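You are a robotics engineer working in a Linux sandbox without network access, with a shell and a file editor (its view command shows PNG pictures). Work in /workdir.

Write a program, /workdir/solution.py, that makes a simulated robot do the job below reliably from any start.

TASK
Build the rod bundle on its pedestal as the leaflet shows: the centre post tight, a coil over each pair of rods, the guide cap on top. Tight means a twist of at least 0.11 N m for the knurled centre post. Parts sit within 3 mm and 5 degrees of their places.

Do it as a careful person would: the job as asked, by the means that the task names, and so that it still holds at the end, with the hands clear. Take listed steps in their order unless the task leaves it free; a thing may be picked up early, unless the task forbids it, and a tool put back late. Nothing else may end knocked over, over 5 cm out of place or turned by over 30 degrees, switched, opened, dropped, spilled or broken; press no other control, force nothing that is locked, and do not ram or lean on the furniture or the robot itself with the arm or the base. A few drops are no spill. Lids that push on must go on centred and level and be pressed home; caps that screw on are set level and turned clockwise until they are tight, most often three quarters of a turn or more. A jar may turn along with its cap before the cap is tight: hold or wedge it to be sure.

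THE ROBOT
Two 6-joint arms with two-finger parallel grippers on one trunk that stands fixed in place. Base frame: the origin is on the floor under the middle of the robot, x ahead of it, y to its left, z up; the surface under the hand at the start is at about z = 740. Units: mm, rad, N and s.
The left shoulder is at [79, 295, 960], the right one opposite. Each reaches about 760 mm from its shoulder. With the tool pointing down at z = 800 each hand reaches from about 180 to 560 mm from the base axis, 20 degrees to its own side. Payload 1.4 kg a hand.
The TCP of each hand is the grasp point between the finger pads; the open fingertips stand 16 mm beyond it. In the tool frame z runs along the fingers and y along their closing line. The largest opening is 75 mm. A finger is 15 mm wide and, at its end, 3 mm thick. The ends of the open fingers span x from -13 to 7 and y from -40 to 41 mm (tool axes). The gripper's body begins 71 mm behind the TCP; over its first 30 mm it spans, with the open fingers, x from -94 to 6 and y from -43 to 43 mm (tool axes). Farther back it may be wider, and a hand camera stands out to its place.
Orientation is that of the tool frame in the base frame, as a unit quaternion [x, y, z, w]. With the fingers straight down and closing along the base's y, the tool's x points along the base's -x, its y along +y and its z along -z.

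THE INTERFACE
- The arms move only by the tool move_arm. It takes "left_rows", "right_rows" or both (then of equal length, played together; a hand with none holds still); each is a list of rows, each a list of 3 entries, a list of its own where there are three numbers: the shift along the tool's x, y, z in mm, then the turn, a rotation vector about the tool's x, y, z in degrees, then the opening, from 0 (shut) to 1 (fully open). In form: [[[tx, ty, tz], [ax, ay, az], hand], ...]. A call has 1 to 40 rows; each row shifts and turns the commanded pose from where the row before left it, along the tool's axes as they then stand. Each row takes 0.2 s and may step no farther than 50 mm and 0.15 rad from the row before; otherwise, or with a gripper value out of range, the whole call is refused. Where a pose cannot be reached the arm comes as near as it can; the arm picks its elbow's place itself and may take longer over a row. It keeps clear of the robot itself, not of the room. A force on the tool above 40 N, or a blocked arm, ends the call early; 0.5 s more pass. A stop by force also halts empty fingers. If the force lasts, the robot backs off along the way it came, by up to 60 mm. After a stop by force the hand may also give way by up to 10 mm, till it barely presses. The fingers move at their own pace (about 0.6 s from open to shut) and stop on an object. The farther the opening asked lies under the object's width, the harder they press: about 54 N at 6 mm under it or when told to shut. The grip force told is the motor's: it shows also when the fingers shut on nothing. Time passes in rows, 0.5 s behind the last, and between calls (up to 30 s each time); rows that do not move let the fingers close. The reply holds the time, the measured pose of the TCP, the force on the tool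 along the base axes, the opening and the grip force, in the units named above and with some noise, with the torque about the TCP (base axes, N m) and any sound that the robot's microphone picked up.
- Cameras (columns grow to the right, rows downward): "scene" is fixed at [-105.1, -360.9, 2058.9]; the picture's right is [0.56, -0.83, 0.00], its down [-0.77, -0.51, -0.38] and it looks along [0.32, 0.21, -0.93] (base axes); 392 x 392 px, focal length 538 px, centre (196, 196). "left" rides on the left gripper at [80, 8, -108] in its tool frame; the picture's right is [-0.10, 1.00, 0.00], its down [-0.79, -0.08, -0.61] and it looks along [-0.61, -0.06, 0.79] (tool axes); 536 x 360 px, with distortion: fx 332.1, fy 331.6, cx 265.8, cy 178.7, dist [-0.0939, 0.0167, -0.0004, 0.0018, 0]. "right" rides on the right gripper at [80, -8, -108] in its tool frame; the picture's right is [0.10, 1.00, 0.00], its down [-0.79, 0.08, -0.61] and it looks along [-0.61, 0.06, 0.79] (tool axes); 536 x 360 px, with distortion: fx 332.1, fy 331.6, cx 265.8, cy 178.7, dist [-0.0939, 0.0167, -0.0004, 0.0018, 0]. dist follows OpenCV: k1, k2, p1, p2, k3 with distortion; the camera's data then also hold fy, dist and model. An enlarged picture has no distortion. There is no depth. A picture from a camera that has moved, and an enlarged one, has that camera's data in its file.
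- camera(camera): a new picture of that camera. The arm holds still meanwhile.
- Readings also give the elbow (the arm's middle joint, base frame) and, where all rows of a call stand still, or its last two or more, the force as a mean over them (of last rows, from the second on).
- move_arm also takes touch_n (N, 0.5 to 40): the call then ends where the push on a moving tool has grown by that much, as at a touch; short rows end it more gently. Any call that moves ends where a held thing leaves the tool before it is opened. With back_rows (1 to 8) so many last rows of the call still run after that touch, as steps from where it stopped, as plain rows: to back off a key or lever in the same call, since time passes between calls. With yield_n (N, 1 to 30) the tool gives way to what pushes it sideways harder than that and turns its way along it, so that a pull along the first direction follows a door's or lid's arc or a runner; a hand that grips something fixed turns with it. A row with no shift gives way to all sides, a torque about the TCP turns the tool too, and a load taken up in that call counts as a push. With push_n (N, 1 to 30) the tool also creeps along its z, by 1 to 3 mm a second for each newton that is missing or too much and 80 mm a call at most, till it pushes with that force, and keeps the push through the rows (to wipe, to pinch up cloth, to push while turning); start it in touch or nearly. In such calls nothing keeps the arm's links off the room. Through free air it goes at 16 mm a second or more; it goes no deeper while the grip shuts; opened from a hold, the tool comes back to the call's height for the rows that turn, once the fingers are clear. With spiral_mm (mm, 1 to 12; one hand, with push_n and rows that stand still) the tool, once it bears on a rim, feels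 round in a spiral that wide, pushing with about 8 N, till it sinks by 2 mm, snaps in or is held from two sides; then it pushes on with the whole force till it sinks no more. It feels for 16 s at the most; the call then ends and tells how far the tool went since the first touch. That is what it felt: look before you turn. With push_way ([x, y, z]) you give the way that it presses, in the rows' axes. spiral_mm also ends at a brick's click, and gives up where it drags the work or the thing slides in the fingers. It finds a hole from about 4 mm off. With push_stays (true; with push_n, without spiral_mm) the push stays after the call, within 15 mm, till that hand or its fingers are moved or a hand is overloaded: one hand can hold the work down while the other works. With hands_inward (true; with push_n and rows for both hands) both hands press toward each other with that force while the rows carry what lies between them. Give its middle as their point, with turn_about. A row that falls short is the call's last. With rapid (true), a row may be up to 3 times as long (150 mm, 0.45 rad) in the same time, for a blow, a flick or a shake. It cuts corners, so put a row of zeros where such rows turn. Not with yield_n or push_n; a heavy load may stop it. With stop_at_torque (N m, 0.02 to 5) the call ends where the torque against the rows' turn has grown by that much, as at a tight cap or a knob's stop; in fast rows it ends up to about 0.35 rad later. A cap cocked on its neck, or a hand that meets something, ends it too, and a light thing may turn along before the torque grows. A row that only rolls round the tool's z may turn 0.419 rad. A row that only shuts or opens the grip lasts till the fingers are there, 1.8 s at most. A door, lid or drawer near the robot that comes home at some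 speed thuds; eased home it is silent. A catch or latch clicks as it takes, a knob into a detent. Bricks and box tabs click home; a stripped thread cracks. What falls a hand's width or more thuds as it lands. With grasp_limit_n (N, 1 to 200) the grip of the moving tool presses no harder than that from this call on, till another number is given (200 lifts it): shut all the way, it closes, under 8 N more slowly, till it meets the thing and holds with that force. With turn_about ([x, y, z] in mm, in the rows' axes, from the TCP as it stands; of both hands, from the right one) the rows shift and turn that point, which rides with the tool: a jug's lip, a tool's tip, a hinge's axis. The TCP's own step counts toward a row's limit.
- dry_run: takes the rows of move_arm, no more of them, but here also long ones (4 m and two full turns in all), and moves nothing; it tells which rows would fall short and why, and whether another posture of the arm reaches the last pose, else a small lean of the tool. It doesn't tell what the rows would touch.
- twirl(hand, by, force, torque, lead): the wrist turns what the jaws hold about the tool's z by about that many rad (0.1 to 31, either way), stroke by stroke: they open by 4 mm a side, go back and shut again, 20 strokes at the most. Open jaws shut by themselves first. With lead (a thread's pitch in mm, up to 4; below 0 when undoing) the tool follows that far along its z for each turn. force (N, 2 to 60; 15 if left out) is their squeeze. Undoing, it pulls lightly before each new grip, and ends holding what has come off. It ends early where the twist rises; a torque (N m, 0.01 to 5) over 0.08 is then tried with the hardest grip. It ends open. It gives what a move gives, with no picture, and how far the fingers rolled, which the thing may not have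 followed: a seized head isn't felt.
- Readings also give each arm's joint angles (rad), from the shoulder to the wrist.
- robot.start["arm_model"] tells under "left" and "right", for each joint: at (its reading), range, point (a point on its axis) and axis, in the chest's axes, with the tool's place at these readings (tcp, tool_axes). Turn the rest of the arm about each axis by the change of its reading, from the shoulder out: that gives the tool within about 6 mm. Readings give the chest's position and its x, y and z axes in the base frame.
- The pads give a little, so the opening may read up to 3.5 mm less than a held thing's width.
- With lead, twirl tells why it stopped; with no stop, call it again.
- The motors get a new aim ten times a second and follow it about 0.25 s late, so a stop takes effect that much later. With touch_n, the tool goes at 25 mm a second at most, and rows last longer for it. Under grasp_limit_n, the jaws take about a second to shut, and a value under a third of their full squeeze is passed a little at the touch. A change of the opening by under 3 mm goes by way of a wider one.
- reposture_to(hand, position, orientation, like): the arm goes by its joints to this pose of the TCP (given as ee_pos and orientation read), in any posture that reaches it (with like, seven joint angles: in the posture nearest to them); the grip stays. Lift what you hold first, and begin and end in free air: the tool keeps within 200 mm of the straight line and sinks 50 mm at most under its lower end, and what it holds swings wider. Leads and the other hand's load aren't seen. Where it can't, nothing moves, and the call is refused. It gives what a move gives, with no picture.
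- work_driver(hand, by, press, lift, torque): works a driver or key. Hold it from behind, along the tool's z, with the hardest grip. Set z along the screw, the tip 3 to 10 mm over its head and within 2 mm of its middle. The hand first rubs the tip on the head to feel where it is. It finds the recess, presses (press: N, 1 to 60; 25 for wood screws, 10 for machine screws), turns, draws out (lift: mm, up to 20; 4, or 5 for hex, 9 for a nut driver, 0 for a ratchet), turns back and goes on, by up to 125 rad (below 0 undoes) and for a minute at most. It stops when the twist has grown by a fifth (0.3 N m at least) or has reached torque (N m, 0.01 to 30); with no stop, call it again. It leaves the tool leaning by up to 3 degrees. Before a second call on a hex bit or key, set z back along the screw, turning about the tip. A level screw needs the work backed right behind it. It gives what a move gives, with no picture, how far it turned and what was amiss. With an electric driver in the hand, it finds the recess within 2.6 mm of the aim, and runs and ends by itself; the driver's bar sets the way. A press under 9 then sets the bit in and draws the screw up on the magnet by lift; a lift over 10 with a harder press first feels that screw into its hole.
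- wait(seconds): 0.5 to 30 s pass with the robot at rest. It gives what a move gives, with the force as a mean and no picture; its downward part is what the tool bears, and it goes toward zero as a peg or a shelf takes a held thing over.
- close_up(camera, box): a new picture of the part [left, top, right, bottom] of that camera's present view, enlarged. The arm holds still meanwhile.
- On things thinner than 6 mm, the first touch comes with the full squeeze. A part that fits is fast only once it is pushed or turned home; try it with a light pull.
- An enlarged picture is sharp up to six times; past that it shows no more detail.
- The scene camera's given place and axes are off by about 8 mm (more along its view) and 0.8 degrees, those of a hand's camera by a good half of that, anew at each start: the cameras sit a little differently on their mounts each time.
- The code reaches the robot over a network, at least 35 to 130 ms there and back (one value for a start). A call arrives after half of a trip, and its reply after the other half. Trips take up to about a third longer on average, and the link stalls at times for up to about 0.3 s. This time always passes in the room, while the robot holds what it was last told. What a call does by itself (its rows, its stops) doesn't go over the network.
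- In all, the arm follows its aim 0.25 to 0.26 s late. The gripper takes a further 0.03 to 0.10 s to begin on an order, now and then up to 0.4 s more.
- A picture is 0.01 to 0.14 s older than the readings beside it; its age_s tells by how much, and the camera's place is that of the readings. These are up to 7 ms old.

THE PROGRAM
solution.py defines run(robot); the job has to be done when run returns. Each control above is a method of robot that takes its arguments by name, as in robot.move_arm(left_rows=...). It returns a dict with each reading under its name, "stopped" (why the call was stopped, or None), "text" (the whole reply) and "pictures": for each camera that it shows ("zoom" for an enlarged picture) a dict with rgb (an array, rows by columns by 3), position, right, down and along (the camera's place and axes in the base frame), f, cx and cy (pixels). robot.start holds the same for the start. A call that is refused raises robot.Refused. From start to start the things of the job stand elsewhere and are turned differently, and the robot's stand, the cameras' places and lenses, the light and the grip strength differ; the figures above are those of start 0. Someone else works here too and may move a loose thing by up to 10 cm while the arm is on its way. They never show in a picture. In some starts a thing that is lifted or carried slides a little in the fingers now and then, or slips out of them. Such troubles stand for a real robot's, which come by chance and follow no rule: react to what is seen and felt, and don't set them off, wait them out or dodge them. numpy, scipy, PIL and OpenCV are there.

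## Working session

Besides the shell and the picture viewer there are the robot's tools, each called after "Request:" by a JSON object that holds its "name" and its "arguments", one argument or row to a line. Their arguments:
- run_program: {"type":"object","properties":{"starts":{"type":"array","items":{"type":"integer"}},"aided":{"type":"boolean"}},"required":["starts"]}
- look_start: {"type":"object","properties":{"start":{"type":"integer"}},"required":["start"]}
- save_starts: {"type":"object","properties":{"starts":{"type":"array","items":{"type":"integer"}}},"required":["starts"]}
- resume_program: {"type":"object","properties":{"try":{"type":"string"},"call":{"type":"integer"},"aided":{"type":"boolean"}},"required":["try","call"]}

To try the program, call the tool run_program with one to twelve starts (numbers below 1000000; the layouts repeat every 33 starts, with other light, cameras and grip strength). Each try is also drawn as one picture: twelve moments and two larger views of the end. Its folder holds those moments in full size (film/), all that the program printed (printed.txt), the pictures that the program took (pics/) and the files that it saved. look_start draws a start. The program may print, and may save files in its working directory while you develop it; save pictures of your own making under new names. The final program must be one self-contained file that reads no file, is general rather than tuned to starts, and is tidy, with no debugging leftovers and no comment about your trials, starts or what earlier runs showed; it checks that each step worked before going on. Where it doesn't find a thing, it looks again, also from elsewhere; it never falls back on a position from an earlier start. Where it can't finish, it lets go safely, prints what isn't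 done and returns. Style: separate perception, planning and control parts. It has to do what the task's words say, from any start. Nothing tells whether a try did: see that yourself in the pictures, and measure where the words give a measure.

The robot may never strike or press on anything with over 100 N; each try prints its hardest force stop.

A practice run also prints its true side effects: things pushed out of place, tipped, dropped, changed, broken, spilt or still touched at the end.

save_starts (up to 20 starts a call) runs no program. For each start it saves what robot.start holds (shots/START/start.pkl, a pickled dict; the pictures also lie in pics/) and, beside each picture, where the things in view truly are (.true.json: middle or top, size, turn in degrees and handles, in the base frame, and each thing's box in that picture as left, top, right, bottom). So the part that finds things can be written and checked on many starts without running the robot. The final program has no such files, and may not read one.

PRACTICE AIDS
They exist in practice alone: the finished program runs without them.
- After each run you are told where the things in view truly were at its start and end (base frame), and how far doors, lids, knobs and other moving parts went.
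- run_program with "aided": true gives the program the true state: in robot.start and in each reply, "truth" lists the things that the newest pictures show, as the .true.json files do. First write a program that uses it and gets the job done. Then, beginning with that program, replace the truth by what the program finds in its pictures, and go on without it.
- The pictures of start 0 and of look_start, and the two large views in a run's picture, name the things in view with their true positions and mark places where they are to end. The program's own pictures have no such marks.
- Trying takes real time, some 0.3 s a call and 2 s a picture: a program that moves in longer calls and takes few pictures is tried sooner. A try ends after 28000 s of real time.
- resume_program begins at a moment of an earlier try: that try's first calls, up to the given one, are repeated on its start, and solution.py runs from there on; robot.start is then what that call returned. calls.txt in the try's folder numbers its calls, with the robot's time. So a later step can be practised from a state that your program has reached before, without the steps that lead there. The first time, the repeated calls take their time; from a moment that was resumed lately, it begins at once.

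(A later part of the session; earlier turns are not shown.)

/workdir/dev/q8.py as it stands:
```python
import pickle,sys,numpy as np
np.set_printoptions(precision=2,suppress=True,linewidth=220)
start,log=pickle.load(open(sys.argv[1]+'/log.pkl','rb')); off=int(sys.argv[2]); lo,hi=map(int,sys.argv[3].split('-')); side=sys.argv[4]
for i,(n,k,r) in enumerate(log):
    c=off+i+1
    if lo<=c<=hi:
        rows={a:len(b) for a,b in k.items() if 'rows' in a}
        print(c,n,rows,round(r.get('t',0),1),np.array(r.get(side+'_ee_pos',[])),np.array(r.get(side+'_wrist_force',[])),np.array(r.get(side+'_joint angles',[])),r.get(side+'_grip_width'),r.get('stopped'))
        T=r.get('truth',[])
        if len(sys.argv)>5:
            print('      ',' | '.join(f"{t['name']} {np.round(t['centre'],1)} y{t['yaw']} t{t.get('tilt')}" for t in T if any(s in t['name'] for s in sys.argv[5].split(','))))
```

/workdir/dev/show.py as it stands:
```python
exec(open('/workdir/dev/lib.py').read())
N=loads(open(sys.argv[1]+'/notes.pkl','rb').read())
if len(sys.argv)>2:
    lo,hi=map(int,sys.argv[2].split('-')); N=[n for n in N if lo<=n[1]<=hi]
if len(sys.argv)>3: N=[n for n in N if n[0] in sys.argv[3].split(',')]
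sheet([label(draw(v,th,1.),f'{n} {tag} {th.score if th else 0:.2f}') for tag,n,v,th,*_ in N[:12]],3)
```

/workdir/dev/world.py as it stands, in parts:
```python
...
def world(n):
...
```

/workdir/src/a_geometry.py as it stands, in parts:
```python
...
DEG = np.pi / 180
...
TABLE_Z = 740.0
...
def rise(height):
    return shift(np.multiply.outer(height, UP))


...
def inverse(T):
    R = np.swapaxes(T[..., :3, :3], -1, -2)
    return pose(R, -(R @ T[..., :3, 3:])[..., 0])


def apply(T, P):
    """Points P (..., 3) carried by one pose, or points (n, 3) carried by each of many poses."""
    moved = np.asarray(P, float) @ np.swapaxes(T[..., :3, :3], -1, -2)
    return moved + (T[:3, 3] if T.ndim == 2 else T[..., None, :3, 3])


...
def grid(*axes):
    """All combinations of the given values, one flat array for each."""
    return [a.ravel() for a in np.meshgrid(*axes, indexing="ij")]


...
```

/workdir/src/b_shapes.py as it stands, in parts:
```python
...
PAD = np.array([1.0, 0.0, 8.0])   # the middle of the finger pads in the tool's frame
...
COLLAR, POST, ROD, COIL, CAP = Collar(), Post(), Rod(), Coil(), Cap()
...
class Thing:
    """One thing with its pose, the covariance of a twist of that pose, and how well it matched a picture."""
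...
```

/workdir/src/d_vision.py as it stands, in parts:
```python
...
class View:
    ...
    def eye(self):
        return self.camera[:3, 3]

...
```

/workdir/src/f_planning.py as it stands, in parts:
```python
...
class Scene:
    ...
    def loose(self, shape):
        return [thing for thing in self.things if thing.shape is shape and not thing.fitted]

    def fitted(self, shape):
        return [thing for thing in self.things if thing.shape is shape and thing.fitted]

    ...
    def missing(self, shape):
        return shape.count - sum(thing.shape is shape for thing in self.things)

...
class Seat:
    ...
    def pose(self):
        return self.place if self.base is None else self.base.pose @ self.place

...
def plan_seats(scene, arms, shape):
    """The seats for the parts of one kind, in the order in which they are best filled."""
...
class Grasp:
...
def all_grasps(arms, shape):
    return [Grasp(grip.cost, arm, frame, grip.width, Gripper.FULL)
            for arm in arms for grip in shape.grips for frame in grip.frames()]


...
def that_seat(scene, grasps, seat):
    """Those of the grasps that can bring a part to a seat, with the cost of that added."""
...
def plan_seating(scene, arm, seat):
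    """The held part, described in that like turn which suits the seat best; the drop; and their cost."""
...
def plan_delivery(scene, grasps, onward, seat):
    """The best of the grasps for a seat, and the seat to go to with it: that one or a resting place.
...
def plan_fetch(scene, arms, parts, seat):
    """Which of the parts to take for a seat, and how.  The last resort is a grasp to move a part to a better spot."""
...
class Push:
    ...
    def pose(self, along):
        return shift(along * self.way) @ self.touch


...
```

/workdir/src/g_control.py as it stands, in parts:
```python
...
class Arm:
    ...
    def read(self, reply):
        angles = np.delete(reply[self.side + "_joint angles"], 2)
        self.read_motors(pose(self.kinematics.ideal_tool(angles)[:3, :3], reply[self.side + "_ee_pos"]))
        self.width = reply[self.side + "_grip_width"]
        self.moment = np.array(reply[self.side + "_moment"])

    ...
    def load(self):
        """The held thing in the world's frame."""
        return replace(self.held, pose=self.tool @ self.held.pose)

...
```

```bash
cd /workdir && python dev/show.py runs/033_start63 322-350 held,above,grounded && sed -n '/^\[450 /,/^checkpoint 467/p' runs/033_start63/printed.txt | cut -c1-190
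```

```text
[450 640s] place: rod [ 478.7 -121.3  786.1] 0 15.19
[451 643s] arrived: 3 7 [-0.1  1.1  3.5]
[452 643s] held: rod [ 478.4 -120.5  891.8] tilt 1.3 sc 0.94/62 [ 0.  -0.1 -0.   0.  -0.3 -0.1]
[452 643s] see: collar [ 488.6 -149.8  805.3] tilt 0.7 sc 0.00/0 [0. 0. 0. 0. 0. 0.]
[453 645s] peck: [ 2.5  1.9 -1.9] [1.7 2.5 6. ]
[454 645s] held: rod [ 480.8 -120.6  864.5] tilt 1.0 sc 0.89/58 [-0.  -0.   0.   0.  -0.4 -0.1]
[454 645s] see: collar [ 488.2 -150.7  804.9] tilt 0.4 sc 1.00/26 [-0.4 -0.8 -0.4 -0.4  0.3 -0. ]
[454 645s] foot: None [ 3.4  2.2 -1. ]
[455 646s] more: [ 4.2  0.5 -1.5] [0.1 3.4 7.4]
[456 646s] held: rod [ 481.1 -122.1  864.2] tilt 1.5 sc 0.88/56 [-0.  -0.   0.1  0.  -0.3 -0.1]
[456 646s] see: collar [ 487.7 -151.8  805.1] tilt 0.6 sc 0.92/23 [-0.9 -1.9 -0.2 -0.3  0.5  0.1]
[456 646s] miss: [ 3.9 -1.  -0. ] 0.05 False False
[457 648s] peck: [ 0.8 -1.  -2.2] [-1.8 -1.9  2.3]
[458 648s] held: rod [ 478.4 -122.1  864.8] tilt 2.1 sc 0.97/63 [-0.  -0.  -0.  -0.  -0.6  0.5]
[458 648s] see: collar [ 488.4 -150.8  805.3] tilt 0.4 sc 0.89/25 [-0.2 -1.  -0.1 -0.3  0.3 -0. ]
[458 648s] foot: None [ 1.9 -1.  -1.3]
[459 649s] more: [ 1.7 -1.  -2. ] [-0.5  1.7  7. ]
[460 649s] held: rod [ 478.5 -122.2  864.6] tilt 2.7 sc 0.91/59 [-0.  -0.  -0.  -0.  -0.6  0.1]
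[460 649s] see: collar [ 488.  -150.5  805.1] tilt 0.4 sc 0.89/25 [-0.6 -0.7 -0.3 -0.3  0.4  0.1]
[460 649s] miss: [ 2.5 -1.6 -0. ] 0.73 False False
[461 652s] peck: [-1.1  0.  -7.5] [ 0.8 -0.9  2. ]
[462 652s] held: rod [ 474.9 -120.7  858.6] tilt 2.1 sc 0.88/57 [ 0.1  0.  -0.   0.   0.1 -0.3]
[462 652s] see: collar [ 487.8 -150.1  805.4] tilt 0.3 sc 0.89/40 [-0.8 -0.3  0.1 -0.5  0.4  0.3]
[462 652s] foot: None [-0.9  0.1 -7.4]
[463 653s] sink: [-0.3  0.6 -1.4] 0.00 [1.6 0.4 4.1]
[467 657s] see: pedestal [ 488.7 -149.8  756. ] tilt 0.0 sc 0.00/0 [0. 0. 0. 0. 0. 0.]
[467 657s] see: collar [ 488.6 -149.8  805.3] tilt 0.7 sc 0.00/0 [0. 0. 0. 0. 0. 0.]
[467 657s] confirm: rod [ 477.3 -120.7  845.9] tilt 1.3 sc 0.81/56 [-0.2 -0.1 -0.2 -1.3 -1.  -0. ] 0.22 False 0.88
checkpoint 467
```

View /workdir/v/a.png

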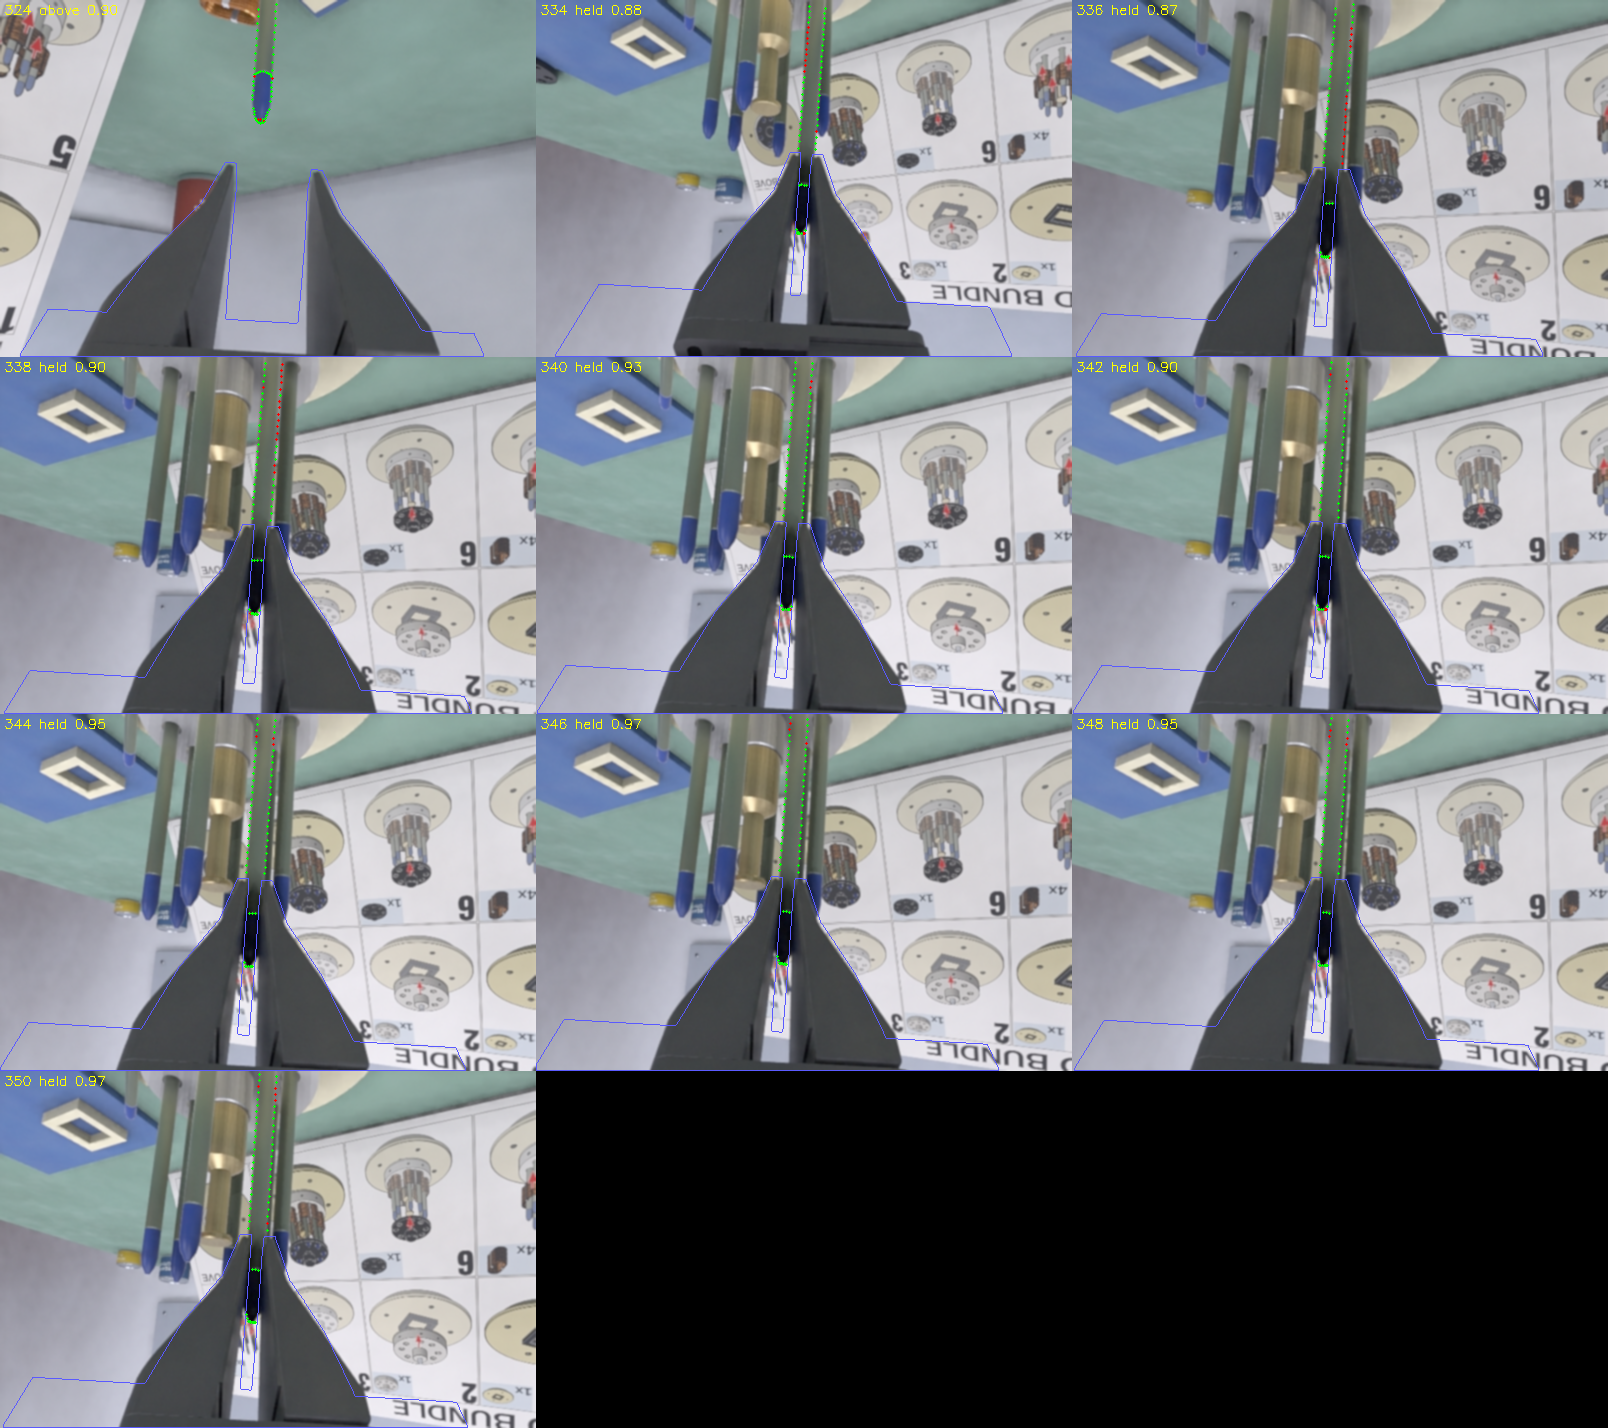

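```bash
cd /workdir && python - <<'EOF'
import pickle
start,log=pickle.load(open('runs/033_start63/log.pkl','rb'))
for i in list(range(250,270))+list(range(332,375))+list(range(450,468)):
    r=log[i][2]
    if 'truth' in r:
        print(i+1,[(t['centre'],t['tilt'],t['yaw'],t['foot_top_z']) for t in r['truth'] if 'rod' in t['name'] and t['centre'][2]>847])
EOF
head -30 dev/p8.py dev/p9.py dev/q2.py dev/q3.py; grep -l "plan_fetch" dev/*.py
```

```text
251 [([492.0, 80.0, 872.0], 3, -90.0, [812.0, 932.0])]
252 [([414.0, -184.0, 863.0], 4, -90.0, [803.0, 923.0])]
253 [([418.0, -183.0, 867.0], 3, -90.0, [807.0, 927.0])]
254 [([446.0, -173.0, 866.0], 3, -90.0, [806.0, 926.0])]
255 [([446.0, -173.0, 866.0], 3, -90.0, [806.0, 926.0])]
256 [([446.0, -172.0, 866.0], 3, -90.0, [806.0, 926.0])]
257 [([446.0, -172.0, 866.0], 3, -90.0, [806.0, 926.0])]
258 [([442.0, -177.0, 866.0], 2, -89.0, [806.0, 926.0])]
259 [([442.0, -177.0, 866.0], 2, -89.0, [806.0, 926.0])]
260 [([443.0, -177.0, 866.0], 2, -89.0, [806.0, 926.0])]
261 [([443.0, -177.0, 866.0], 2, -89.0, [806.0, 926.0])]
262 [([440.0, -177.0, 866.0], 2, -89.0, [806.0, 926.0])]
263 [([440.0, -177.0, 866.0], 2, -89.0, [806.0, 926.0])]
264 [([442.0, -177.0, 866.0], 3, -89.0, [806.0, 926.0])]
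265 [([442.0, -177.0, 866.0], 3, -89.0, [806.0, 926.0])]
266 [([430.0, -183.0, 856.0], 5, -88.0, [796.0, 917.0])]
267 [([430.0, -183.0, 856.0], 5, -88.0, [796.0, 916.0])]
268 [([439.0, -180.0, 858.0], 4, -88.0, [798.0, 919.0])]
269 [([438.0, -180.0, 856.0], 4, -87.0, [796.0, 916.0])]
270 []
333 [([474.0, -130.0, 897.0], 2, -165.0, [836.0, 957.0])]
334 [([474.0, -130.0, 897.0], 2, -165.0, [836.0, 957.0])]
335 [([474.0, -134.0, 866.0], 1, -164.0, [806.0, 926.0])]
336 [([474.0, -134.0, 866.0], 1, -164.0, [806.0, 926.0])]
337 [([473.0, -133.0, 866.0], 1, -164.0, [806.0, 926.0])]
338 [([473.0, -133.0, 866.0], 1, -164.0, [806.0, 926.0])]
339 [([475.0, -136.0, 866.0], 1, -165.0, [806.0, 926.0])]
340 [([475.0, -136.0, 866.0], 1, -165.0, [806.0, 926.0])]
341 [([475.0, -136.0, 866.0], 1, -164.0, [806.0, 926.0])]
342 [([475.0, -136.0, 866.0], 1, -164.0, [806.0, 926.0])]
343 [([475.0, -136.0, 866.0], 0, -165.0, [806.0, 926.0])]
344 [([475.0, -136.0, 866.0], 0, -165.0, [806.0, 926.0])]
345 [([475.0, -136.0, 866.0], 0, -165.0, [806.0, 926.0])]
346 [([475.0, -136.0, 866.0], 0, -165.0, [806.0, 926.0])]
347 [([475.0, -135.0, 866.0], 0, -165.0, [806.0, 926.0])]
348 [([475.0, -135.0, 866.0], 0, -165.0, [806.0, 926.0])]
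349 [([475.0, -135.0, 866.0], 1, -164.0, [806.0, 926.0])]
350 [([475.0, -135.0, 866.0], 1, -164.0, [806.0, 926.0])]
351 [([475.0, -132.0, 866.0], 1, -165.0, [806.0, 926.0])]
352 [([475.0, -132.0, 866.0], 1, -165.0, [806.0, 926.0])]
353 [([475.0, -132.0, 866.0], 0, -164.0, [806.0, 926.0])]
354 [([475.0, -132.0, 866.0], 0, -164.0, [806.0, 926.0])]
355 [([475.0, -135.0, 866.0], 1, -165.0, [806.0, 926.0])]
356 [([475.0, -135.0, 866.0], 1, -165.0, [806.0, 926.0])]
357 [([475.0, -135.0, 866.0], 1, -165.0, [806.0, 926.0])]
358 [([475.0, -135.0, 866.0], 1, -165.0, [806.0, 926.0])]
359 [([477.0, -136.0, 866.0], 1, -165.0, [806.0, 926.0])]
360 [([477.0, -136.0, 866.0], 1, -165.0, [806.0, 926.0])]
361 [([478.0, -136.0, 866.0], 1, -164.0, [806.0, 926.0])]
362 [([478.0, -136.0, 866.0], 1, -164.0, [806.0, 926.0])]
363 [([477.0, -135.0, 866.0], 2, -165.0, [806.0, 926.0])]
364 [([477.0, -135.0, 866.0], 2, -165.0, [806.0, 926.0])]
365 [([477.0, -135.0, 866.0], 1, -165.0, [806.0, 926.0])]
366 [([477.0, -135.0, 866.0], 1, -165.0, [806.0, 926.0])]
367 [([478.0, -137.0, 866.0], 2, -164.0, [806.0, 926.0])]
368 [([478.0, -137.0, 866.0], 2, -164.0, [806.0, 926.0])]
369 [([479.0, -137.0, 866.0], 2, -164.0, [806.0, 926.0])]
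370 [([479.0, -137.0, 866.0], 2, -164.0, [806.0, 926.0])]
371 [([475.0, -138.0, 873.0], 3, -164.0, [813.0, 933.0])]
372 [([477.0, -133.0, 893.0], 3, -165.0, [832.0, 953.0])]
373 [([477.0, -133.0, 893.0], 3, -165.0, [832.0, 953.0])]
374 [([475.0, -134.0, 866.0], 3, -165.0, [806.0, 926.0])]
375 [([475.0, -134.0, 866.0], 3, -165.0, [806.0, 926.0])]
451 [([473.0, -133.0, 893.0], 1, -179.0, [833.0, 953.0])]
452 [([473.0, -133.0, 893.0], 1, -179.0, [833.0, 953.0])]
453 [([475.0, -132.0, 866.0], 1, -179.0, [806.0, 926.0])]
454 [([475.0, -132.0, 866.0], 1, -179.0, [806.0, 926.0])]
455 [([475.0, -131.0, 866.0], 2, -179.0, [806.0, 926.0])]
456 [([475.0, -131.0, 866.0], 2, -179.0, [806.0, 926.0])]
457 [([472.0, -133.0, 866.0], 2, -180.0, [806.0, 926.0])]
458 [([472.0, -133.0, 866.0], 2, -180.0, [806.0, 926.0])]
459 [([472.0, -133.0, 866.0], 2, -180.0, [806.0, 926.0])]
460 [([472.0, -133.0, 866.0], 2, -180.0, [806.0, 926.0])]
461 [([469.0, -131.0, 860.0], 1, -179.0, [800.0, 920.0])]
462 [([469.0, -131.0, 860.0], 1, -179.0, [800.0, 920.0])]
463 []
464 []
465 []
466 []
467 []
468 []
==> dev/p8.py <==
exec(open('/workdir/dev/lib.py').read())
import glob
ims=[]
for run in sorted(glob.glob('runs/0[12]*')):
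    try: N=loads(open(run+'/notes.pkl','rb').read())
    except Exception as e: continue
    last=None
    for tag,n,v,th,*_ in N:
        if tag=='inspect' and th is not None and th.shape is RACK and n!=last:
            last=n
            pal=Palette([v]); v=copy(v); light=colour_features(v.image)[2]
            v.hidden=cv2.dilate(cv2.morphologyEx(np.uint8((v.hidden>0)&(light<4.5)),cv2.MORPH_OPEN,np.ones((25,25),np.uint8)),np.ones((7,7),np.uint8))
            for pl in (RACK.PLACES,RACK.PLACES[:0]):
                t=time.time(); f=find_rack(v,pal.masks(v),th.middle+(60,-70,0),pl)
                print(run,n,'was',th.middle,round(th.score,2),th.found,'now',f.middle,round(f.score,2),f.found,round(f.tilt/DEG,1),round(time.time()-t,1))
                ims+=[draw(v,f,.7)]
sheet(ims,4)

==> dev/p9.py <==
exec(open('/workdir/dev/lib.py').read())
def note(*a): pass
n,job=loads(open('runs/027_start58/job_385.pkl','rb').read()); sc=job.scene
sc.things=[t for t in sc.things if t.fitted or t.shape is not ROD]
N=loads(open('runs/027_start58/notes.pkl','rb').read())
start,log=pickle.load(open('runs/027_start58/log.pkl','rb'))
def truth(n):
    return [t['centre'] for t in log[n-1][2]['truth'] if 'tipped' in t['name'] and t['centre'][2]<800]
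pal=job.arms[0].palette
S=[(n,v) for tag,n,v,*_ in N if tag=='search' and n>215]
ims=[]
for (n0,a),(n1,b) in zip(S,S[1:]):
    if n1-n0>4: continue
    views=[(v,pal.masks(v)) for v in (b,a)]
    t=time.time(); px=stray_noses(sc,*views[0],sc.fitted(ROD))
    if n1<380: px=[p for p in px if b.at_height(p,744)[0]>640 and abs(b.at_height(p,744)[1]-50)<40]
    for p in px[:3]:
        f=trace_rod(sc,views,p); print(n1,truth(n1),f.middle-(8.5,0,0),round(f.tilt/DEG),round(f.score,2),f.found,round(time.time()-t,1))
        if n1>380: ims+=[label(draw(b,f,1.),str(n1)),np.uint8(np.dstack([bar_likeness(*views[0])]*3)*255)]
    if not px: print(n1,truth(n1),'none')
sheet(ims[:12],3)

==> dev/q2.py <==
exec(open('/workdir/dev/lib.py').read())
D=loads(open('dev/pecks.pkl','rb').read())
ims=[]
for d in D:
    v=d['v']; T=d['rod'].pose; level=d['col'].pose[2,3]
    p=T[:3,3]+T[:3,2]*(level-T[2,3])/T[2,2]; c=v.project(p); s=200/(30*v.scale(p))
    M=np.c_[np.eye(2)*s,100-c*s]; im=cv2.warpAffine(np.uint8(v.image.clip(0,255)),M,(200,200),flags=cv2.INTER_CUBIC)
    f=foot_on(v,T,level); H=apply(d['col'].pose,HOLES); h=H[np.argmin(distance(H,p))]
    P=lambda X:np.int32(((v.project(X)-c)*s+100)*16)
    for q in P(circle(5,h,16)): cv2.circle(im,tuple(q),12,(0,255,255),-1,shift=4)
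    if f is not None:
        for q in P(circle(3.2,f,16)): cv2.circle(im,tuple(q),12,(255,0,0),-1,shift=4)
    print(d['run'],d['n'],None if f is None else (f-h).round(1),'model',(T[:3,3]-h).round(1),'truth',d['tr'] and (d['tr']['centre'],d['tr']['tilt']),'hole',h.round(1))
    ims.append(label(im,f"{d['run'][:3]} {d['n']}"))
sheet(ims[:40],8)

==> dev/q3.py <==
exec(open('/workdir/dev/world.py').read())
def note(*a): pass
def stage(n,k):
    job=world(n); sc=job.scene; arms=job.arms
    for a in arms: a.opening=a.width=6.5; a.motors=a.raised(0.)
    for sh in (COLLAR,POST):
        s=plan_seats(sc,arms,sh)[0]; sc.things.remove(sc.loose(sh)[0]); sc.things.append(Thing(sh,s.pose,fitted=True))
    seats=plan_seats(sc,arms,ROD)
    x,y=grid(np.arange(180,700,10),np.arange(-600,600,10)); C=np.c_[x,y,0*x+TABLE_Z]
    sc.spots=np.c_[C,np.minimum(x-170,80)]
    for s in seats[:k]:
        sc.things.remove(sc.loose(ROD)[0]); sc.things.append(Thing(ROD,s.pose,fitted=True))
    r=sc.loose(ROD)[0]; sc.things.remove(r)
    return job,seats,r
def drop(sc,rng,a,b):
    for _ in range(200):
        h=rng.uniform(0,2*np.pi); c=a+(b-a)*rng.uniform(); c=c+70*np.array([np.cos(h),np.sin(h),0])+rng.normal(0,15,3)
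        for z in (TABLE_Z,RACK.TOP):
            T=shift((c[0],c[1],z+3.7))@turn('z',h)@turn('y',90*DEG)@rise(-60.)
            if z>TABLE_Z and sc.loose(RACK)[0].distance(apply(T,UP*60))>4: continue
            if sc.gap_to_things(np.c_[apply(T,np.outer(np.arange(0,121,5),UP)),np.full(25,3.)][None])[0]>0: return Thing(ROD,T)
def chain(job,seat,part):
    sc,arms=job.scene,job.arms; out=[]; total=0
    sc.things.append(part)
    for step in range(4):
        g,_=plan_fetch(sc,arms,[part],seat)
        if g.arm is None:
            p=plan_freeing(sc,arms,part)
            if p.arm is None: return out+['STUCK']
            part.pose=shift(p.way*p.length)@part.pose; out.append('push'); continue
dev/e32.py
dev/e37.py
dev/p3.py
dev/q13.py
dev/q3.py
```

```bash
cd /workdir && cat dev/world.py; cat dev/p3.py; cat dev/sub.py; cat dev/m2.py dev/m6.py dev/m7.py; cat src/a_geometry.py
```

```text
exec(open('/workdir/dev/lib.py').read())
class R: n=0;t=0
ROBOT=R()
def truth_of(n):
    out=[]
    for f in sorted(glob.glob(f'/workdir/shots/{n}/pics/*.true.json')):
        for t in json.load(open(f))['things']:
            if not any(o['name']==t['name'] and o['centre']==t['centre'] for o in out): out.append(t)
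    return out
def world(n):
    class Fake: start=pickle.load(open(f'/workdir/shots/{n}/start.pkl','rb'))
    job=Job(Fake); sc=job.scene; T=truth_of(n)
    get=lambda s:[t for t in T if s in t['name']]
    rods=get('tipped rod'); mid=np.mean([r['centre'] for r in rods],0)
    ped=get('pedestal'); P=np.array(ped[0]['centre'][:2]) if ped else np.array(get('rod board')[0]['centre'][:2])+(0,-215)
    job.pedestal=Thing(PEDESTAL,shift((*P,772)),fitted=True)
    sc.things=[job.pedestal,Thing(LEAFLET,shift((P[0]+155,P[1],740)),fitted=True),Thing(RACK,shift((mid[0],mid[1],766))@turn('z',(rods[0]['yaw']+90)*DEG))]
    for name,shape in(('tipped rod',ROD),('collar',COLLAR),('post',POST),('coil',COIL),('cap',CAP)):
        for t in get(name):
            R_=turn('z',(t['yaw']+(90 if shape is COIL and 0 else 0))*DEG)@turn('y',t['tilt']*DEG)
            sc.things.append(Thing(shape,shift(t['centre'])@R_@shift(-shape.middle)))
    sc.bounds=np.array([(170,-750),(1000,640)])
    return job
exec(open('/workdir/dev/world.py').read())
def desc(g):
    z=g.frame[:3,2]; return f'{g.arm.side[0]}p{np.arctan2(np.hypot(z[0],z[1]),-z[2])/DEG*(1 if g.frame[2,0]<=0 else -1):.0f}h{apply(g.frame,PAD)[2]:.0f}'
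for n in map(int,sys.argv[1:]) if sys.argv[1:] else range(33):
    job=world(n); sc=job.scene
    C=Thing(COLLAR,job.pedestal.pose@rise(34.),fitted=True); sc.things=[t for t in sc.things if t.shape not in(COLLAR,POST)]+[C,Thing(POST,C.pose@rise(20.),fitted=True)]
    job.collar=C; line=f'{n} {job.pedestal.pose[:2,3]}:'; T0=time.time()
    for seat in job.rod_seats():
        parts=sorted(sc.loose(ROD),key=lambda p:distance(p.middle,seat.pose[:3,3]*(0,1,1)))[:2]
        try: g,part=plan_fetch(sc,job.arms,parts,seat)
        except Setback as e: line+=' NONE'; sc.things.remove(parts[0]); sc.things.append(Thing(ROD,seat.pose,fitted=True)); continue
        sc.things.remove(part); g.arm.held=Thing(ROD,inverse(g.frame)); g.arm.width=g.width; a,d,c=plan_seating(sc,g.arm,seat); g.arm.held=None
        s=apply(inverse(rise(seat.entry)@seat.pose@a@g.frame@g.arm.mount),seat.pose[:3,3]+UP*20); s2=apply(inverse(rise(seat.entry+HOVER)@seat.pose@a@g.frame@g.arm.mount),seat.pose[:3,3]+UP*20)
        line+=f' {desc(g)}'+(f'd{d}' if d else '')+f'={g.cost:.0f}/{c:.0f}({-s[1]/s[2]:.2f},{-s2[1]/s2[2]:.2f})'
        sc.things.append(Thing(ROD,seat.pose,fitted=True))
    print(line,f'{time.time()-T0:.0f}s',flush=True)
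def sub(p,*pairs):
    s=open(p).read()
    for a,b in pairs:
        assert s.count(a)==1,(p,a,s.count(a))
        s=s.replace(a,b)
    open(p,'w').write(s)
def between(p,a,b,new):
    s=open(p).read(); i=s.index(a); j=s.index(b,i) if b else len(s)
    open(p,'w').write(s[:i]+new+s[j:])
def run(robot):
    t0=time.time(); robot,job=begin(robot)
    try:
        job.persist(job.prepare); checkpoint(job)
        for t in job.scene.things:
            if t.shape is not ROD: note('stock',t)
        rest(job)
    except Exception: traceback.print_exc(file=sys.stdout)
    finish(robot,t0)
def run(robot):
    t0=time.time(); robot,job=begin(robot,'/workdir/runs/030_start71/job_74.pkl')
    inject({('rod',2):0.5,('rod',6):0.85,('coil',2):0.6})
    Job.INSIDE=3.5; recover=Job.recover
    def rec(job,seat): Job.INSIDE=5.0; recover(job,seat)
    Job.recover=rec
    try:
        rest(job)
    except Exception: traceback.print_exc(file=sys.stdout)
    finish(robot,t0)
def run(robot):
    t0=time.time(); robot,job=begin(robot)
    inject({('post',1):0.6,('coil',1):0.5,('coil',4):0.9,('cap',1):0.5})
    try:
        job.persist(job.prepare); checkpoint(job)
        for t in job.scene.things:
            if t.shape is not ROD: note('stock',t)
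        rest(job)
    except Exception: traceback.print_exc(file=sys.stdout)
    finish(robot,t0)
"""Builds the rod bundle on its pedestal: collar, centre post, eight rods, four coils, guide cap.

The file has six parts: geometry, models of the things and of the robot, perception, planning,
control, and the job itself.  Lengths are in mm, angles in rad, poses are 4 x 4 matrices.
"""
from copy import copy
from dataclasses import dataclass, replace

import cv2
import numpy as np
from scipy.optimize import least_squares
from scipy.spatial.transform import Rotation

# =====================================================================================
# Geometry
# =====================================================================================
DEG = np.pi / 180
UP = np.array([0.0, 0.0, 1.0])
TABLE_Z = 740.0


def pose(R, p=(0, 0, 0)):
    R, p = np.asarray(R, float), np.asarray(p, float)
    T = np.zeros(np.broadcast_shapes(R.shape[:-2], p.shape[:-1]) + (4, 4))
    T[..., :3, :3], T[..., :3, 3], T[..., 3, 3] = R, p, 1
    return T


def shift(p):
    return pose(np.eye(3), p)


def rise(height):
    return shift(np.multiply.outer(height, UP))


def turn(axis, angle):
    i, j = {"x": (1, 2), "y": (2, 0), "z": (0, 1)}[axis]
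    T = np.zeros(np.shape(angle) + (4, 4)) + np.eye(4)
    T[..., i, i] = T[..., j, j] = np.cos(angle)
    T[..., j, i], T[..., i, j] = np.sin(angle), -np.sin(angle)
    return T


def inverse(T):
    R = np.swapaxes(T[..., :3, :3], -1, -2)
    return pose(R, -(R @ T[..., :3, 3:])[..., 0])


def apply(T, P):
    """Points P (..., 3) carried by one pose, or points (n, 3) carried by each of many poses."""
    moved = np.asarray(P, float) @ np.swapaxes(T[..., :3, :3], -1, -2)
    return moved + (T[:3, 3] if T.ndim == 2 else T[..., None, :3, 3])


def twist(x):
    """The pose for a shift x[:3] and a rotation vector x[3:]."""
    return pose(Rotation.from_rotvec(x[..., 3:]).as_matrix(), x[..., :3])


def untwist(T):
    return np.concatenate([T[..., :3, 3], Rotation.from_matrix(T[..., :3, :3]).as_rotvec()], -1)


def unit(v):
    v = np.asarray(v, float)
    return v / (np.linalg.norm(v, axis=-1, keepdims=True) + 1e-12)


def distance(a, b):
    return np.linalg.norm(np.subtract(a, b), axis=-1)


def angle_between(a, b):
    return np.arccos(np.clip((unit(a) * unit(b)).sum(-1), -1, 1))


def aligning(a, b):
    """The smallest rotation that takes direction a to direction b."""
    return twist(np.r_[0, 0, 0, unit(np.cross(a, b)) * angle_between(a, b)])


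def turned_about(T, rotation, point):
    return shift(point) @ rotation @ shift(-np.asarray(point)) @ T


def spread(T, mm, degrees, frame=None):
    """Covariance of a twist of T, from deviations along and about the axes of another frame.

    Without a frame, these are the world's axes at T's origin."""
    between = inverse(T) @ (shift(T[:3, 3]) if frame is None else frame)
    R = between[:3, :3]
    A = np.block([[R, np.cross(between[:3, 3], R.T).T], [np.zeros((3, 3)), R]])
    A = A * np.r_[np.ones(3) * mm, np.ones(3) * degrees * DEG]
    return A @ A.T


def grid(*axes):
    """All combinations of the given values, one flat array for each."""
    return [a.ravel() for a in np.meshgrid(*axes, indexing="ij")]


def hand_down(yaw, pitch):
    """Fingers down, then leaning by pitch toward the direction yaw; the camera is on the other side."""
    return turn("z", yaw) @ turn("y", np.pi - pitch)
```

```bash
cd /workdir && cat > dev/q21.py <<'EOF'
exec(open('/workdir/dev/world.py').read())
def note(*a): pass
def desc(g):
    z=g.frame[:3,2]; return f'{g.arm.side[0]}p{np.arctan2(np.hypot(z[0],z[1]),-z[2])/DEG*(1 if g.frame[2,0]<=0 else -1):.0f}h{apply(g.frame,PAD)[2]:.0f}'
def carry(job,seat):
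    sc,arms=job.scene,job.arms; out=''
    for _ in range(4):
        g,part=plan_fetch(sc,arms,sc.loose(seat.shape),seat)
        if g.arm is None: return out+' NONE'
        sc.things.remove(part); arm=g.arm; arm.held=Thing(seat.shape,inverse(g.frame),np.eye(6)); arm.width=g.width
        onward=that_seat(sc,all_grasps(arms,seat.shape),seat)
        way,goal=plan_delivery(sc,[Grasp(0.,arm,g.frame,g.width,g.width)],onward,seat)
        if way.arm is None: arm.held=None; return out+' '+desc(g)+'LAY'
        held,drop,c=plan_seating(sc,arm,goal); arm.held=None
        s=apply(inverse(rise(goal.entry)@goal.pose@inverse(held.pose)@arm.mount),goal.mouth)
        out+=f' {desc(g)}'+(f'd{drop}' if drop else '')+f'={g.cost:.0f}/{c:.0f}({-s[1]/s[2]:.2f})'
        t=Thing(seat.shape,goal.pose,fitted=goal is seat); sc.things.append(t)
        if goal is seat: seat.part=t; return out
        out+='>'
    return out+' LOOP'
shapes=[globals()[s] for s in sys.argv[1].split(',')]
for n in map(int,sys.argv[2:]) if sys.argv[2:] else range(33):
    job=world(n); sc=job.scene; T0=time.time(); line=f'{n} {job.pedestal.pose[:2,3]}:'
    x,y=grid(np.arange(180,700,10),np.arange(-600,600,10)); C=np.c_[x,y,0*x+TABLE_Z]
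    sc.spots=np.c_[C,np.minimum(x-170,80)]
    for sh in (COLLAR,POST,ROD,COIL,CAP):
        for seat in plan_seats(sc,job.arms,sh):
            if sh in shapes:
                line+=carry(job,seat)
            if seat.part is None:
                if sc.missing(sh)<=0: sc.things.remove(sc.loose(sh)[0])
                sc.things.append(Thing(sh,seat.pose,fitted=True))
            if sh is POST: sc.fitted(POST)[0].pose=sc.fitted(COLLAR)[0].pose@rise(20.)
    print(line,f'{time.time()-T0:.0f}s',flush=True)
EOF
(OMP_NUM_THREADS=1 python dev/q21.py ROD $(seq 0 2 32) > v/r0.txt 2>&1 &) ; OMP_NUM_THREADS=1 python dev/q21.py ROD $(seq 1 2 32) > v/r1.txt 2>&1; sleep 20; cat v/r0.txt v/r1.txt | sort -n
```

```text
0 [380. -60.]: rp20h82d8=5/2(0.43) lp20h100d8=5/3(0.48) lp20h100=7/5(0.48) lp20h100d8=6/4(0.48) lp20h100d8=5/3(0.48) lp20h100d8=4/3(0.48) lp20h100d8=5/4(0.48) lp20h100d8=5/4(0.48) 24s
1 [430.  40.]: lp20h100d8=5/3(0.48) lp20h100d8=5/3(0.48) lp20h100d8=6/4(0.48) lp20h100d8=5/4(0.48) lp10h100d8=5/3(0.39) lp10h100d8=4/3(0.39) lp10h100d8=5/3(0.39) lp10h100d8=5/3(0.39) 24s
2 [380. -60.]: rp20h82d8=5/2(0.42) lp20h100d8=5/4(0.49) lp20h100=7/5(0.49) lp20h100d8=6/4(0.49) lp20h100d8=5/3(0.49) lp20h100d8=5/3(0.49) lp20h100d8=5/4(0.49) lp20h100d8=5/4(0.49) 25s
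3 [380.  40.]: lp10h100=4/2(0.40) lp10h100=4/3(0.40) lp10h100d8=5/4(0.40) lp10h100d8=5/3(0.40) lp10h100d8=4/2(0.40) lp10h100d8=4/2(0.40) lp10h100d8=4/3(0.40) lp10h100d8=4/3(0.40) 26s
4 [380. -60.]: rp20h100d8=5/3(0.48) lp20h100d8=5/3(0.48) lp20h100=7/5(0.48) lp20h100d8=6/4(0.48) lp20h100d8=5/3(0.48) lp20h100d8=4/3(0.48) lp20h100d8=5/4(0.48) lp20h100d8=5/4(0.48) 27s
5 [ 480. -110.]: rp30h82d8=7/4(0.49) rp30h82d8=7/4(0.49) lp50h64d8=12/9(0.51) rp40h64d8=8/6(0.46) lp30h82=7/5(0.50) lp30h82=7/5(0.50) lp40h64d8=8/6(0.47) lp30h82d8=13/12(0.50) 18s
6 [ 480. -110.]: rp30h82d8=7/4(0.50) rp30h82d8=8/5(0.50) lp50h64d8=12/8(0.50) rp30h82d8=9/5(0.50) lp30h82=7/5(0.49) lp30h82=7/5(0.49) lp40h64d8=8/6(0.46) lp50h64d8=13/10(0.50) 18s
7 [ 380. -110.]: rp10h100=4/2(0.40) rp20h100d8=5/3(0.49) rp20h100d8=5/4(0.49) lp30h82d8=8/5(0.49) lp20h100=5/3(0.48) lp20h100d8=5/3(0.48) lp20h100d8=5/4(0.48) lp20h100=6/5(0.48) 23s
8 [380.  40.]: lp10h100=4/3(0.40) lp10h100=4/3(0.40) lp0h82=5/3(0.29) lp10h100d8=5/3(0.40) lp10h100d8=4/3(0.40) lp10h100d8=4/2(0.40) lp10h100d8=4/3(0.40) lp10h100d8=4/3(0.40) 28s
9 [480. -10.]: rp40h64d8=9/5(0.45) lp30h82d8=8/6(0.49) lp40h64d8=9/6(0.46) lp30h82d8=8/5(0.49) lp20h100=5/4(0.48) lp20h100d8=5/3(0.48) lp20h100d8=6/4(0.48) lp20h100d8=6/5(0.48) 18s
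10 [ 430. -160.]: rp20h100d8=5/3(0.47) rp20h100d8=5/3(0.47) rp20h100d8=5/3(0.47) rp-20h100=9/6(0.16) rp30h82d8=7/4(0.49) rp30h82d8=7/4(0.49) lp40h64d8=8/6(0.46) rp30h100d8=12/10(0.56) 20s
11 [430. -10.]: lp20h100d8=5/4(0.48) lp20h100d8=5/3(0.48) lp20h100d8=7/5(0.48) lp20h100d8=6/4(0.48) lp20h100d8=5/3(0.48) lp20h100d8=5/3(0.48) lp20h100d8=5/4(0.48) lp20h100d8=5/4(0.48) 23s
12 [430. -10.]: lp20h100d8=5/3(0.47) lp20h100d8=5/3(0.47) lp20h100d8=6/5(0.47) lp20h100d8=6/4(0.47) lp20h100d8=5/3(0.47) lp20h100d8=4/3(0.47) lp20h100d8=5/4(0.47) lp20h100d8=5/4(0.47) 25s
13 [ 430. -110.]: rp20h100d8=5/3(0.47) rp20h100d8=7/3(0.47) rp30h82d8=7/5(0.48) lp40h64d8=9/6(0.46) lp30h82d8=6/4(0.49) lp30h82d8=7/4(0.49) lp30h82d8=7/5(0.49) rp30h100d8=11/10(0.56) 20s
14 [430. -10.]: lp20h100d8=5/3(0.47) lp20h100d8=5/3(0.47) lp20h100d8=6/5(0.47) lp20h100d8=6/4(0.47) lp20h100d8=5/3(0.47) lp20h100d8=4/3(0.47) lp20h100d8=5/3(0.47) lp20h100d8=5/4(0.47) 24s
15 [380. -10.]: lp20h100d8=5/3(0.48) lp20h100d8=5/3(0.48) lp20h100d8=5/4(0.48) lp20h100d8=5/4(0.48) lp10h100d8=4/3(0.40) lp10h100d8=4/3(0.40) lp10h100d8=5/3(0.40) lp10h100d8=4/3(0.40) 29s
16 [480.  40.]: lp20h82d8=6/4(0.42) lp20h100=5/4(0.48) lp20h100d8=7/5(0.48) lp20h100d8=5/4(0.48) lp20h100d8=5/3(0.48) lp20h100d8=5/3(0.48) lp20h100d8=5/4(0.48) lp20h100d8=5/4(0.48) 21s
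17 [ 430. -110.]: rp20h100d8=5/3(0.47) rp20h100d8=7/3(0.47) rp30h82d8=7/5(0.48) lp40h64d8=9/6(0.47) lp30h82d8=7/5(0.50) lp30h82d8=7/5(0.50) lp30h82d8=7/5(0.50) rp30h100d8=11/10(0.56) 22s
18 [414. -18.]: lp20h100d8=5/3(0.48) lp20h100d8=5/3(0.48) lp20h100=6/5(0.48) lp20h100d8=6/4(0.48) lp20h100d8=5/3(0.48) lp20h100d8=4/3(0.48) lp20h100d8=5/4(0.48) lp20h100d8=5/4(0.48) 27s
19 [ 494. -113.]: rp30h82d8=7/4(0.49) rp30h82d8=8/4(0.49) lp50h64d8=11/8(0.50) rp40h64d8=9/6(0.46) lp40h64d8=8/6(0.45) lp40h64d8=8/6(0.45) lp40h64d8=8/6(0.45) lp50h64d8=12/10(0.50) 18s
20 [ 480. -110.]: rp30h82d8=7/4(0.48) rp30h82d8=7/4(0.48) lp50h64d8=12/9(0.51) rp30h82d8=8/5(0.48) lp30h82=7/5(0.49) lp30h82=8/5(0.49) lp40h64d8=9/6(0.46) lp30h82d8=13/11(0.49) 19s
21 [480. -60.]: rp30h82d8=8/4(0.49) rp40h64d8=9/6(0.46) lp40h64d8=9/6(0.45) lp40h64d8=8/6(0.45) lp30h82d8=7/4(0.48) lp30h82d8=6/4(0.48) lp30h82d8=7/5(0.48) lp30h100d8=11/10(0.56) 18s
22 [430. -10.]: lp20h100d8=5/3(0.47) lp20h100d8=5/3(0.47) lp20h100d8=6/5(0.47) lp20h100d8=6/4(0.47) lp20h100d8=5/3(0.47) lp20h100d8=4/3(0.47) lp20h100d8=5/3(0.47) lp20h100d8=5/4(0.47) 25s
23 [480. -60.]: rp30h82d8=8/4(0.48) rp40h64d8=9/5(0.45) lp40h64d8=9/6(0.46) lp40h64d8=8/6(0.46) lp30h82d8=7/4(0.49) lp30h82d8=7/4(0.49) lp30h82d8=8/5(0.49) lp30h100d8=12/10(0.57) 18s
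24 [430. -10.]: lp20h100d8=5/3(0.48) lp20h100d8=5/3(0.48) lp20h100d8=6/5(0.48) lp20h100d8=6/4(0.48) lp20h100d8=5/3(0.48) lp20h100d8=4/3(0.48) lp20h100d8=5/4(0.48) lp20h100d8=5/4(0.48) 26s
25 [530. -60.]: rp40h64d8=9/6(0.46) rp40h64d8=10/6(0.46) lp50h64d8=11/8(0.50) lp50h64d8=11/8(0.50) lp40h64d8=8/5(0.45) lp30h82=8/5(0.48) lp40h64d8=8/6(0.45) lp50h64d8=12/10(0.50) 16s
26 [478.  51.]: lp20h100=6/4(0.47) lp20h100d8=5/3(0.47) lp20h100d8=6/5(0.47) lp20h100d8=5/4(0.47) lp20h100d8=5/3(0.47) lp20h100d8=5/3(0.47) lp20h100d8=5/3(0.47) lp20h100d8=5/4(0.47) 22s
27 [ 380. -160.]: rp10h100d8=4/2(0.40) rp10h100d8=4/2(0.40) rp20h100d8=5/4(0.48) rp-10h82=6/4(0.22) rp20h100d8=5/3(0.48) rp20h100d8=5/3(0.48) rp20h100d8=6/4(0.48) rp-20h82=9/6(0.16) 26s
28 [380. -60.]: rp20h100d8=5/3(0.47) lp20h100d8=5/3(0.48) lp20h100=7/5(0.48) lp20h100d8=6/4(0.48) lp20h100d8=5/3(0.48) lp20h100d8=4/3(0.48) lp20h100d8=5/4(0.48) lp20h100d8=5/4(0.48) 31s
29 [380. -10.]: lp20h100d8=5/3(0.48) lp20h100d8=5/3(0.48) lp20h100d8=5/4(0.48) lp20h100d8=5/4(0.48) lp10h100d8=4/3(0.40) lp10h100d8=4/3(0.40) lp10h100d8=5/3(0.40) lp10h100d8=4/3(0.40) 32s
31 [480. -60.]: rp40h64d8=9/6(0.46) rp40h64d8=9/6(0.46) lp40h64d8=9/6(0.46) lp40h64d8=8/6(0.46) lp30h82d8=7/5(0.49) lp30h82d8=7/5(0.49) lp30h82d8=8/5(0.49) lp30h100d8=12/10(0.57) 22s
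```

```bash
cd /workdir && python dev/q8.py runs/033_start63 0 241-251 right; python dev/q8.py runs/033_start63 0 322-332 right; cat v/r0.txt | tail -2; sed -n '/^\[241 /,/^\[251 /p' runs/033_start63/printed.txt | cut -c1-190
```

```text
241 move_arm {'left_rows': 19} 395.3 [ 288.2 -425.8 1031.8] [ 1.1 -1.4  0.7] [-0.51 -0.1   0.    1.7   1.28  1.56 -0.01] 13.4 None
242 move_arm {'right_rows': 25} 401.2 [490.2  69.9 892.5] [5.5 6.2 1.7] [0.74 1.08 0.   0.56 1.05 1.71 0.2 ] 31.4 None
243 close_up {} 0 [] [] [] None None
244 move_arm {'right_rows': 2} 402.5 [488.1  72.  879.5] [ 2.4  1.7 -1.5] [0.74 1.24 0.   0.29 1.21 1.72 0.18] 31.4 None
245 move_arm {'right_rows': 3} 403.7 [498.   82.1 861.6] [ 3.2  2.9 -0.1] [0.74 1.24 0.   0.37 1.09 1.72 0.19] 31.4 None
246 move_arm {'right_rows': 4} 405.1 [496.3  82.9 846.3] [-8.6 -9.  -2.2] [0.75 1.16 0.   0.59 0.94 1.72 0.19] 31.4 None
247 move_arm {'right_rows': 3} 406.3 [494.9  77.2 831. ] [-6.7 -5.  -1.1] [0.74 1.22 0.   0.54 0.98 1.72 0.19] 31.4 None
248 move_arm {'right_rows': 3} 407.5 [500.   77.7 842. ] [ 2.7  3.3 -0.1] [0.74 1.17 0.   0.59 0.94 1.72 0.2 ] 31.4 None
249 move_arm {'right_rows': 1} 408.5 [500.8  78.  844.6] [-1.5 -1.  -0.2] [0.74 1.18 0.   0.56 0.95 1.72 0.2 ] 5.5 None
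250 move_arm {'right_rows': 1} 409.3 [501.2  77.8 846.2] [ 6.3  7.1 -0.3] [0.74 1.18 0.   0.55 0.97 1.72 0.2 ] 5.5 None
251 move_arm {'right_rows': 5} 410.9 [499.6  73.6 895. ] [ 2.1  2.  -0.8] [0.73 1.21 0.   0.29 1.17 1.72 0.2 ] 5.5 None
322 move_arm {'left_rows': 19} 517.5 [ 286.1 -425.6 1030.7] [ 1.4 -0.5  1.3] [-0.51 -0.11  0.    1.72  1.27  1.56 -0.01] 13.6 None
323 move_arm {'right_rows': 21} 522.3 [527.2  74.  900. ] [-5.3 -4.7 -0.8] [ 0.67  0.98  0.    0.79  0.74  1.52 -0.09] 31.4 None
324 close_up {} 0 [] [] [] None None
325 move_arm {'right_rows': 1} 523.5 [531.8  67.1 883.1] [-0.8 -0.2 -2. ] [ 0.66  0.95  0.    0.92  0.62  1.54 -0.1 ] 31.4 None
326 move_arm {'right_rows': 3} 524.7 [534.3  69.  868.7] [1.9 2.7 0.5] [ 0.66  0.94  0.    1.    0.52  1.54 -0.1 ] 31.4 None
327 move_arm {'right_rows': 4} 526.1 [535.1  70.7 854. ] [4.1 2.8 1.6] [ 0.66  0.95  0.    1.03  0.46  1.54 -0.1 ] 31.4 None
328 move_arm {'right_rows': 2} 527.1 [531.1  65.5 846.1] [3.3 1.5 0.1] [ 0.66  0.95  0.    1.06  0.46  1.53 -0.09] 31.4 None
329 move_arm {'right_rows': 2} 528.1 [530.2  63.3 846.7] [-1.7 -1.  -2.6] [ 0.65  0.95  0.    1.05  0.48  1.52 -0.09] 31.4 None
330 move_arm {'right_rows': 1} 529.0 [530.2  63.2 846.9] [-1.3 -0.6 -0.2] [ 0.65  0.95  0.    1.05  0.48  1.52 -0.09] 6.7 None
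331 move_arm {'right_rows': 1} 529.8 [530.2  62.8 846.2] [-7.4 -5.3 -0.3] [ 0.65  0.96  0.    1.05  0.49  1.52 -0.09] 6.7 None
332 move_arm {'right_rows': 5} 531.4 [529.9  60.9 886.3] [ 7.2  6.3 -1. ] [ 0.65  0.93  0.    0.93  0.64  1.52 -0.09] 6.7 None
28 [380. -60.]: rp20h100d8=5/3(0.47) lp20h100d8=5/3(0.48) lp20h100=7/5(0.48) lp20h100d8=6/4(0.48) lp20h100d8=5/3(0.48) lp20h100d8=4/3(0.48) lp20h100d8=5/4(0.48) lp20h100d8=5/4(0.48) 31s
30 [ 480. -160.]: rp20h100d8=5/3(0.48) rp20h82d8=8/4(0.42) rp30h82d8=8/5(0.49) lp50h64d8=11/8(0.50) rp30h82d8=7/4(0.49) rp30h82d8=8/5(0.49) lp40h64=10/8(0.45) lp50h64d8=13/10(0.50) 19s
[241 395s] arrived: 17 19 [ 0.3 -0.6  1. ]
[241 395s] grasp: right cost 7.4 w 7/31 pitch 30 h 82 rod [493.2  87.9 810.3] tilt 0.0 sc 0.00/0
[242 401s] arrived: 25 25 [ 0.5 -2.  -1.2]
[243 401s] above: rod [499.5  94.2 810.3] tilt 1.5 sc 0.77/63 [ 5.5  4.9  0.1 -1.3  0.8 -0. ]
[249 408s] closed: 5.50 [-5.6 -0.7 -4.2 -0.  -0.9  0.4]
[251 411s] place: rod [ 460.3 -159.5  785.7] 8 7.07
```

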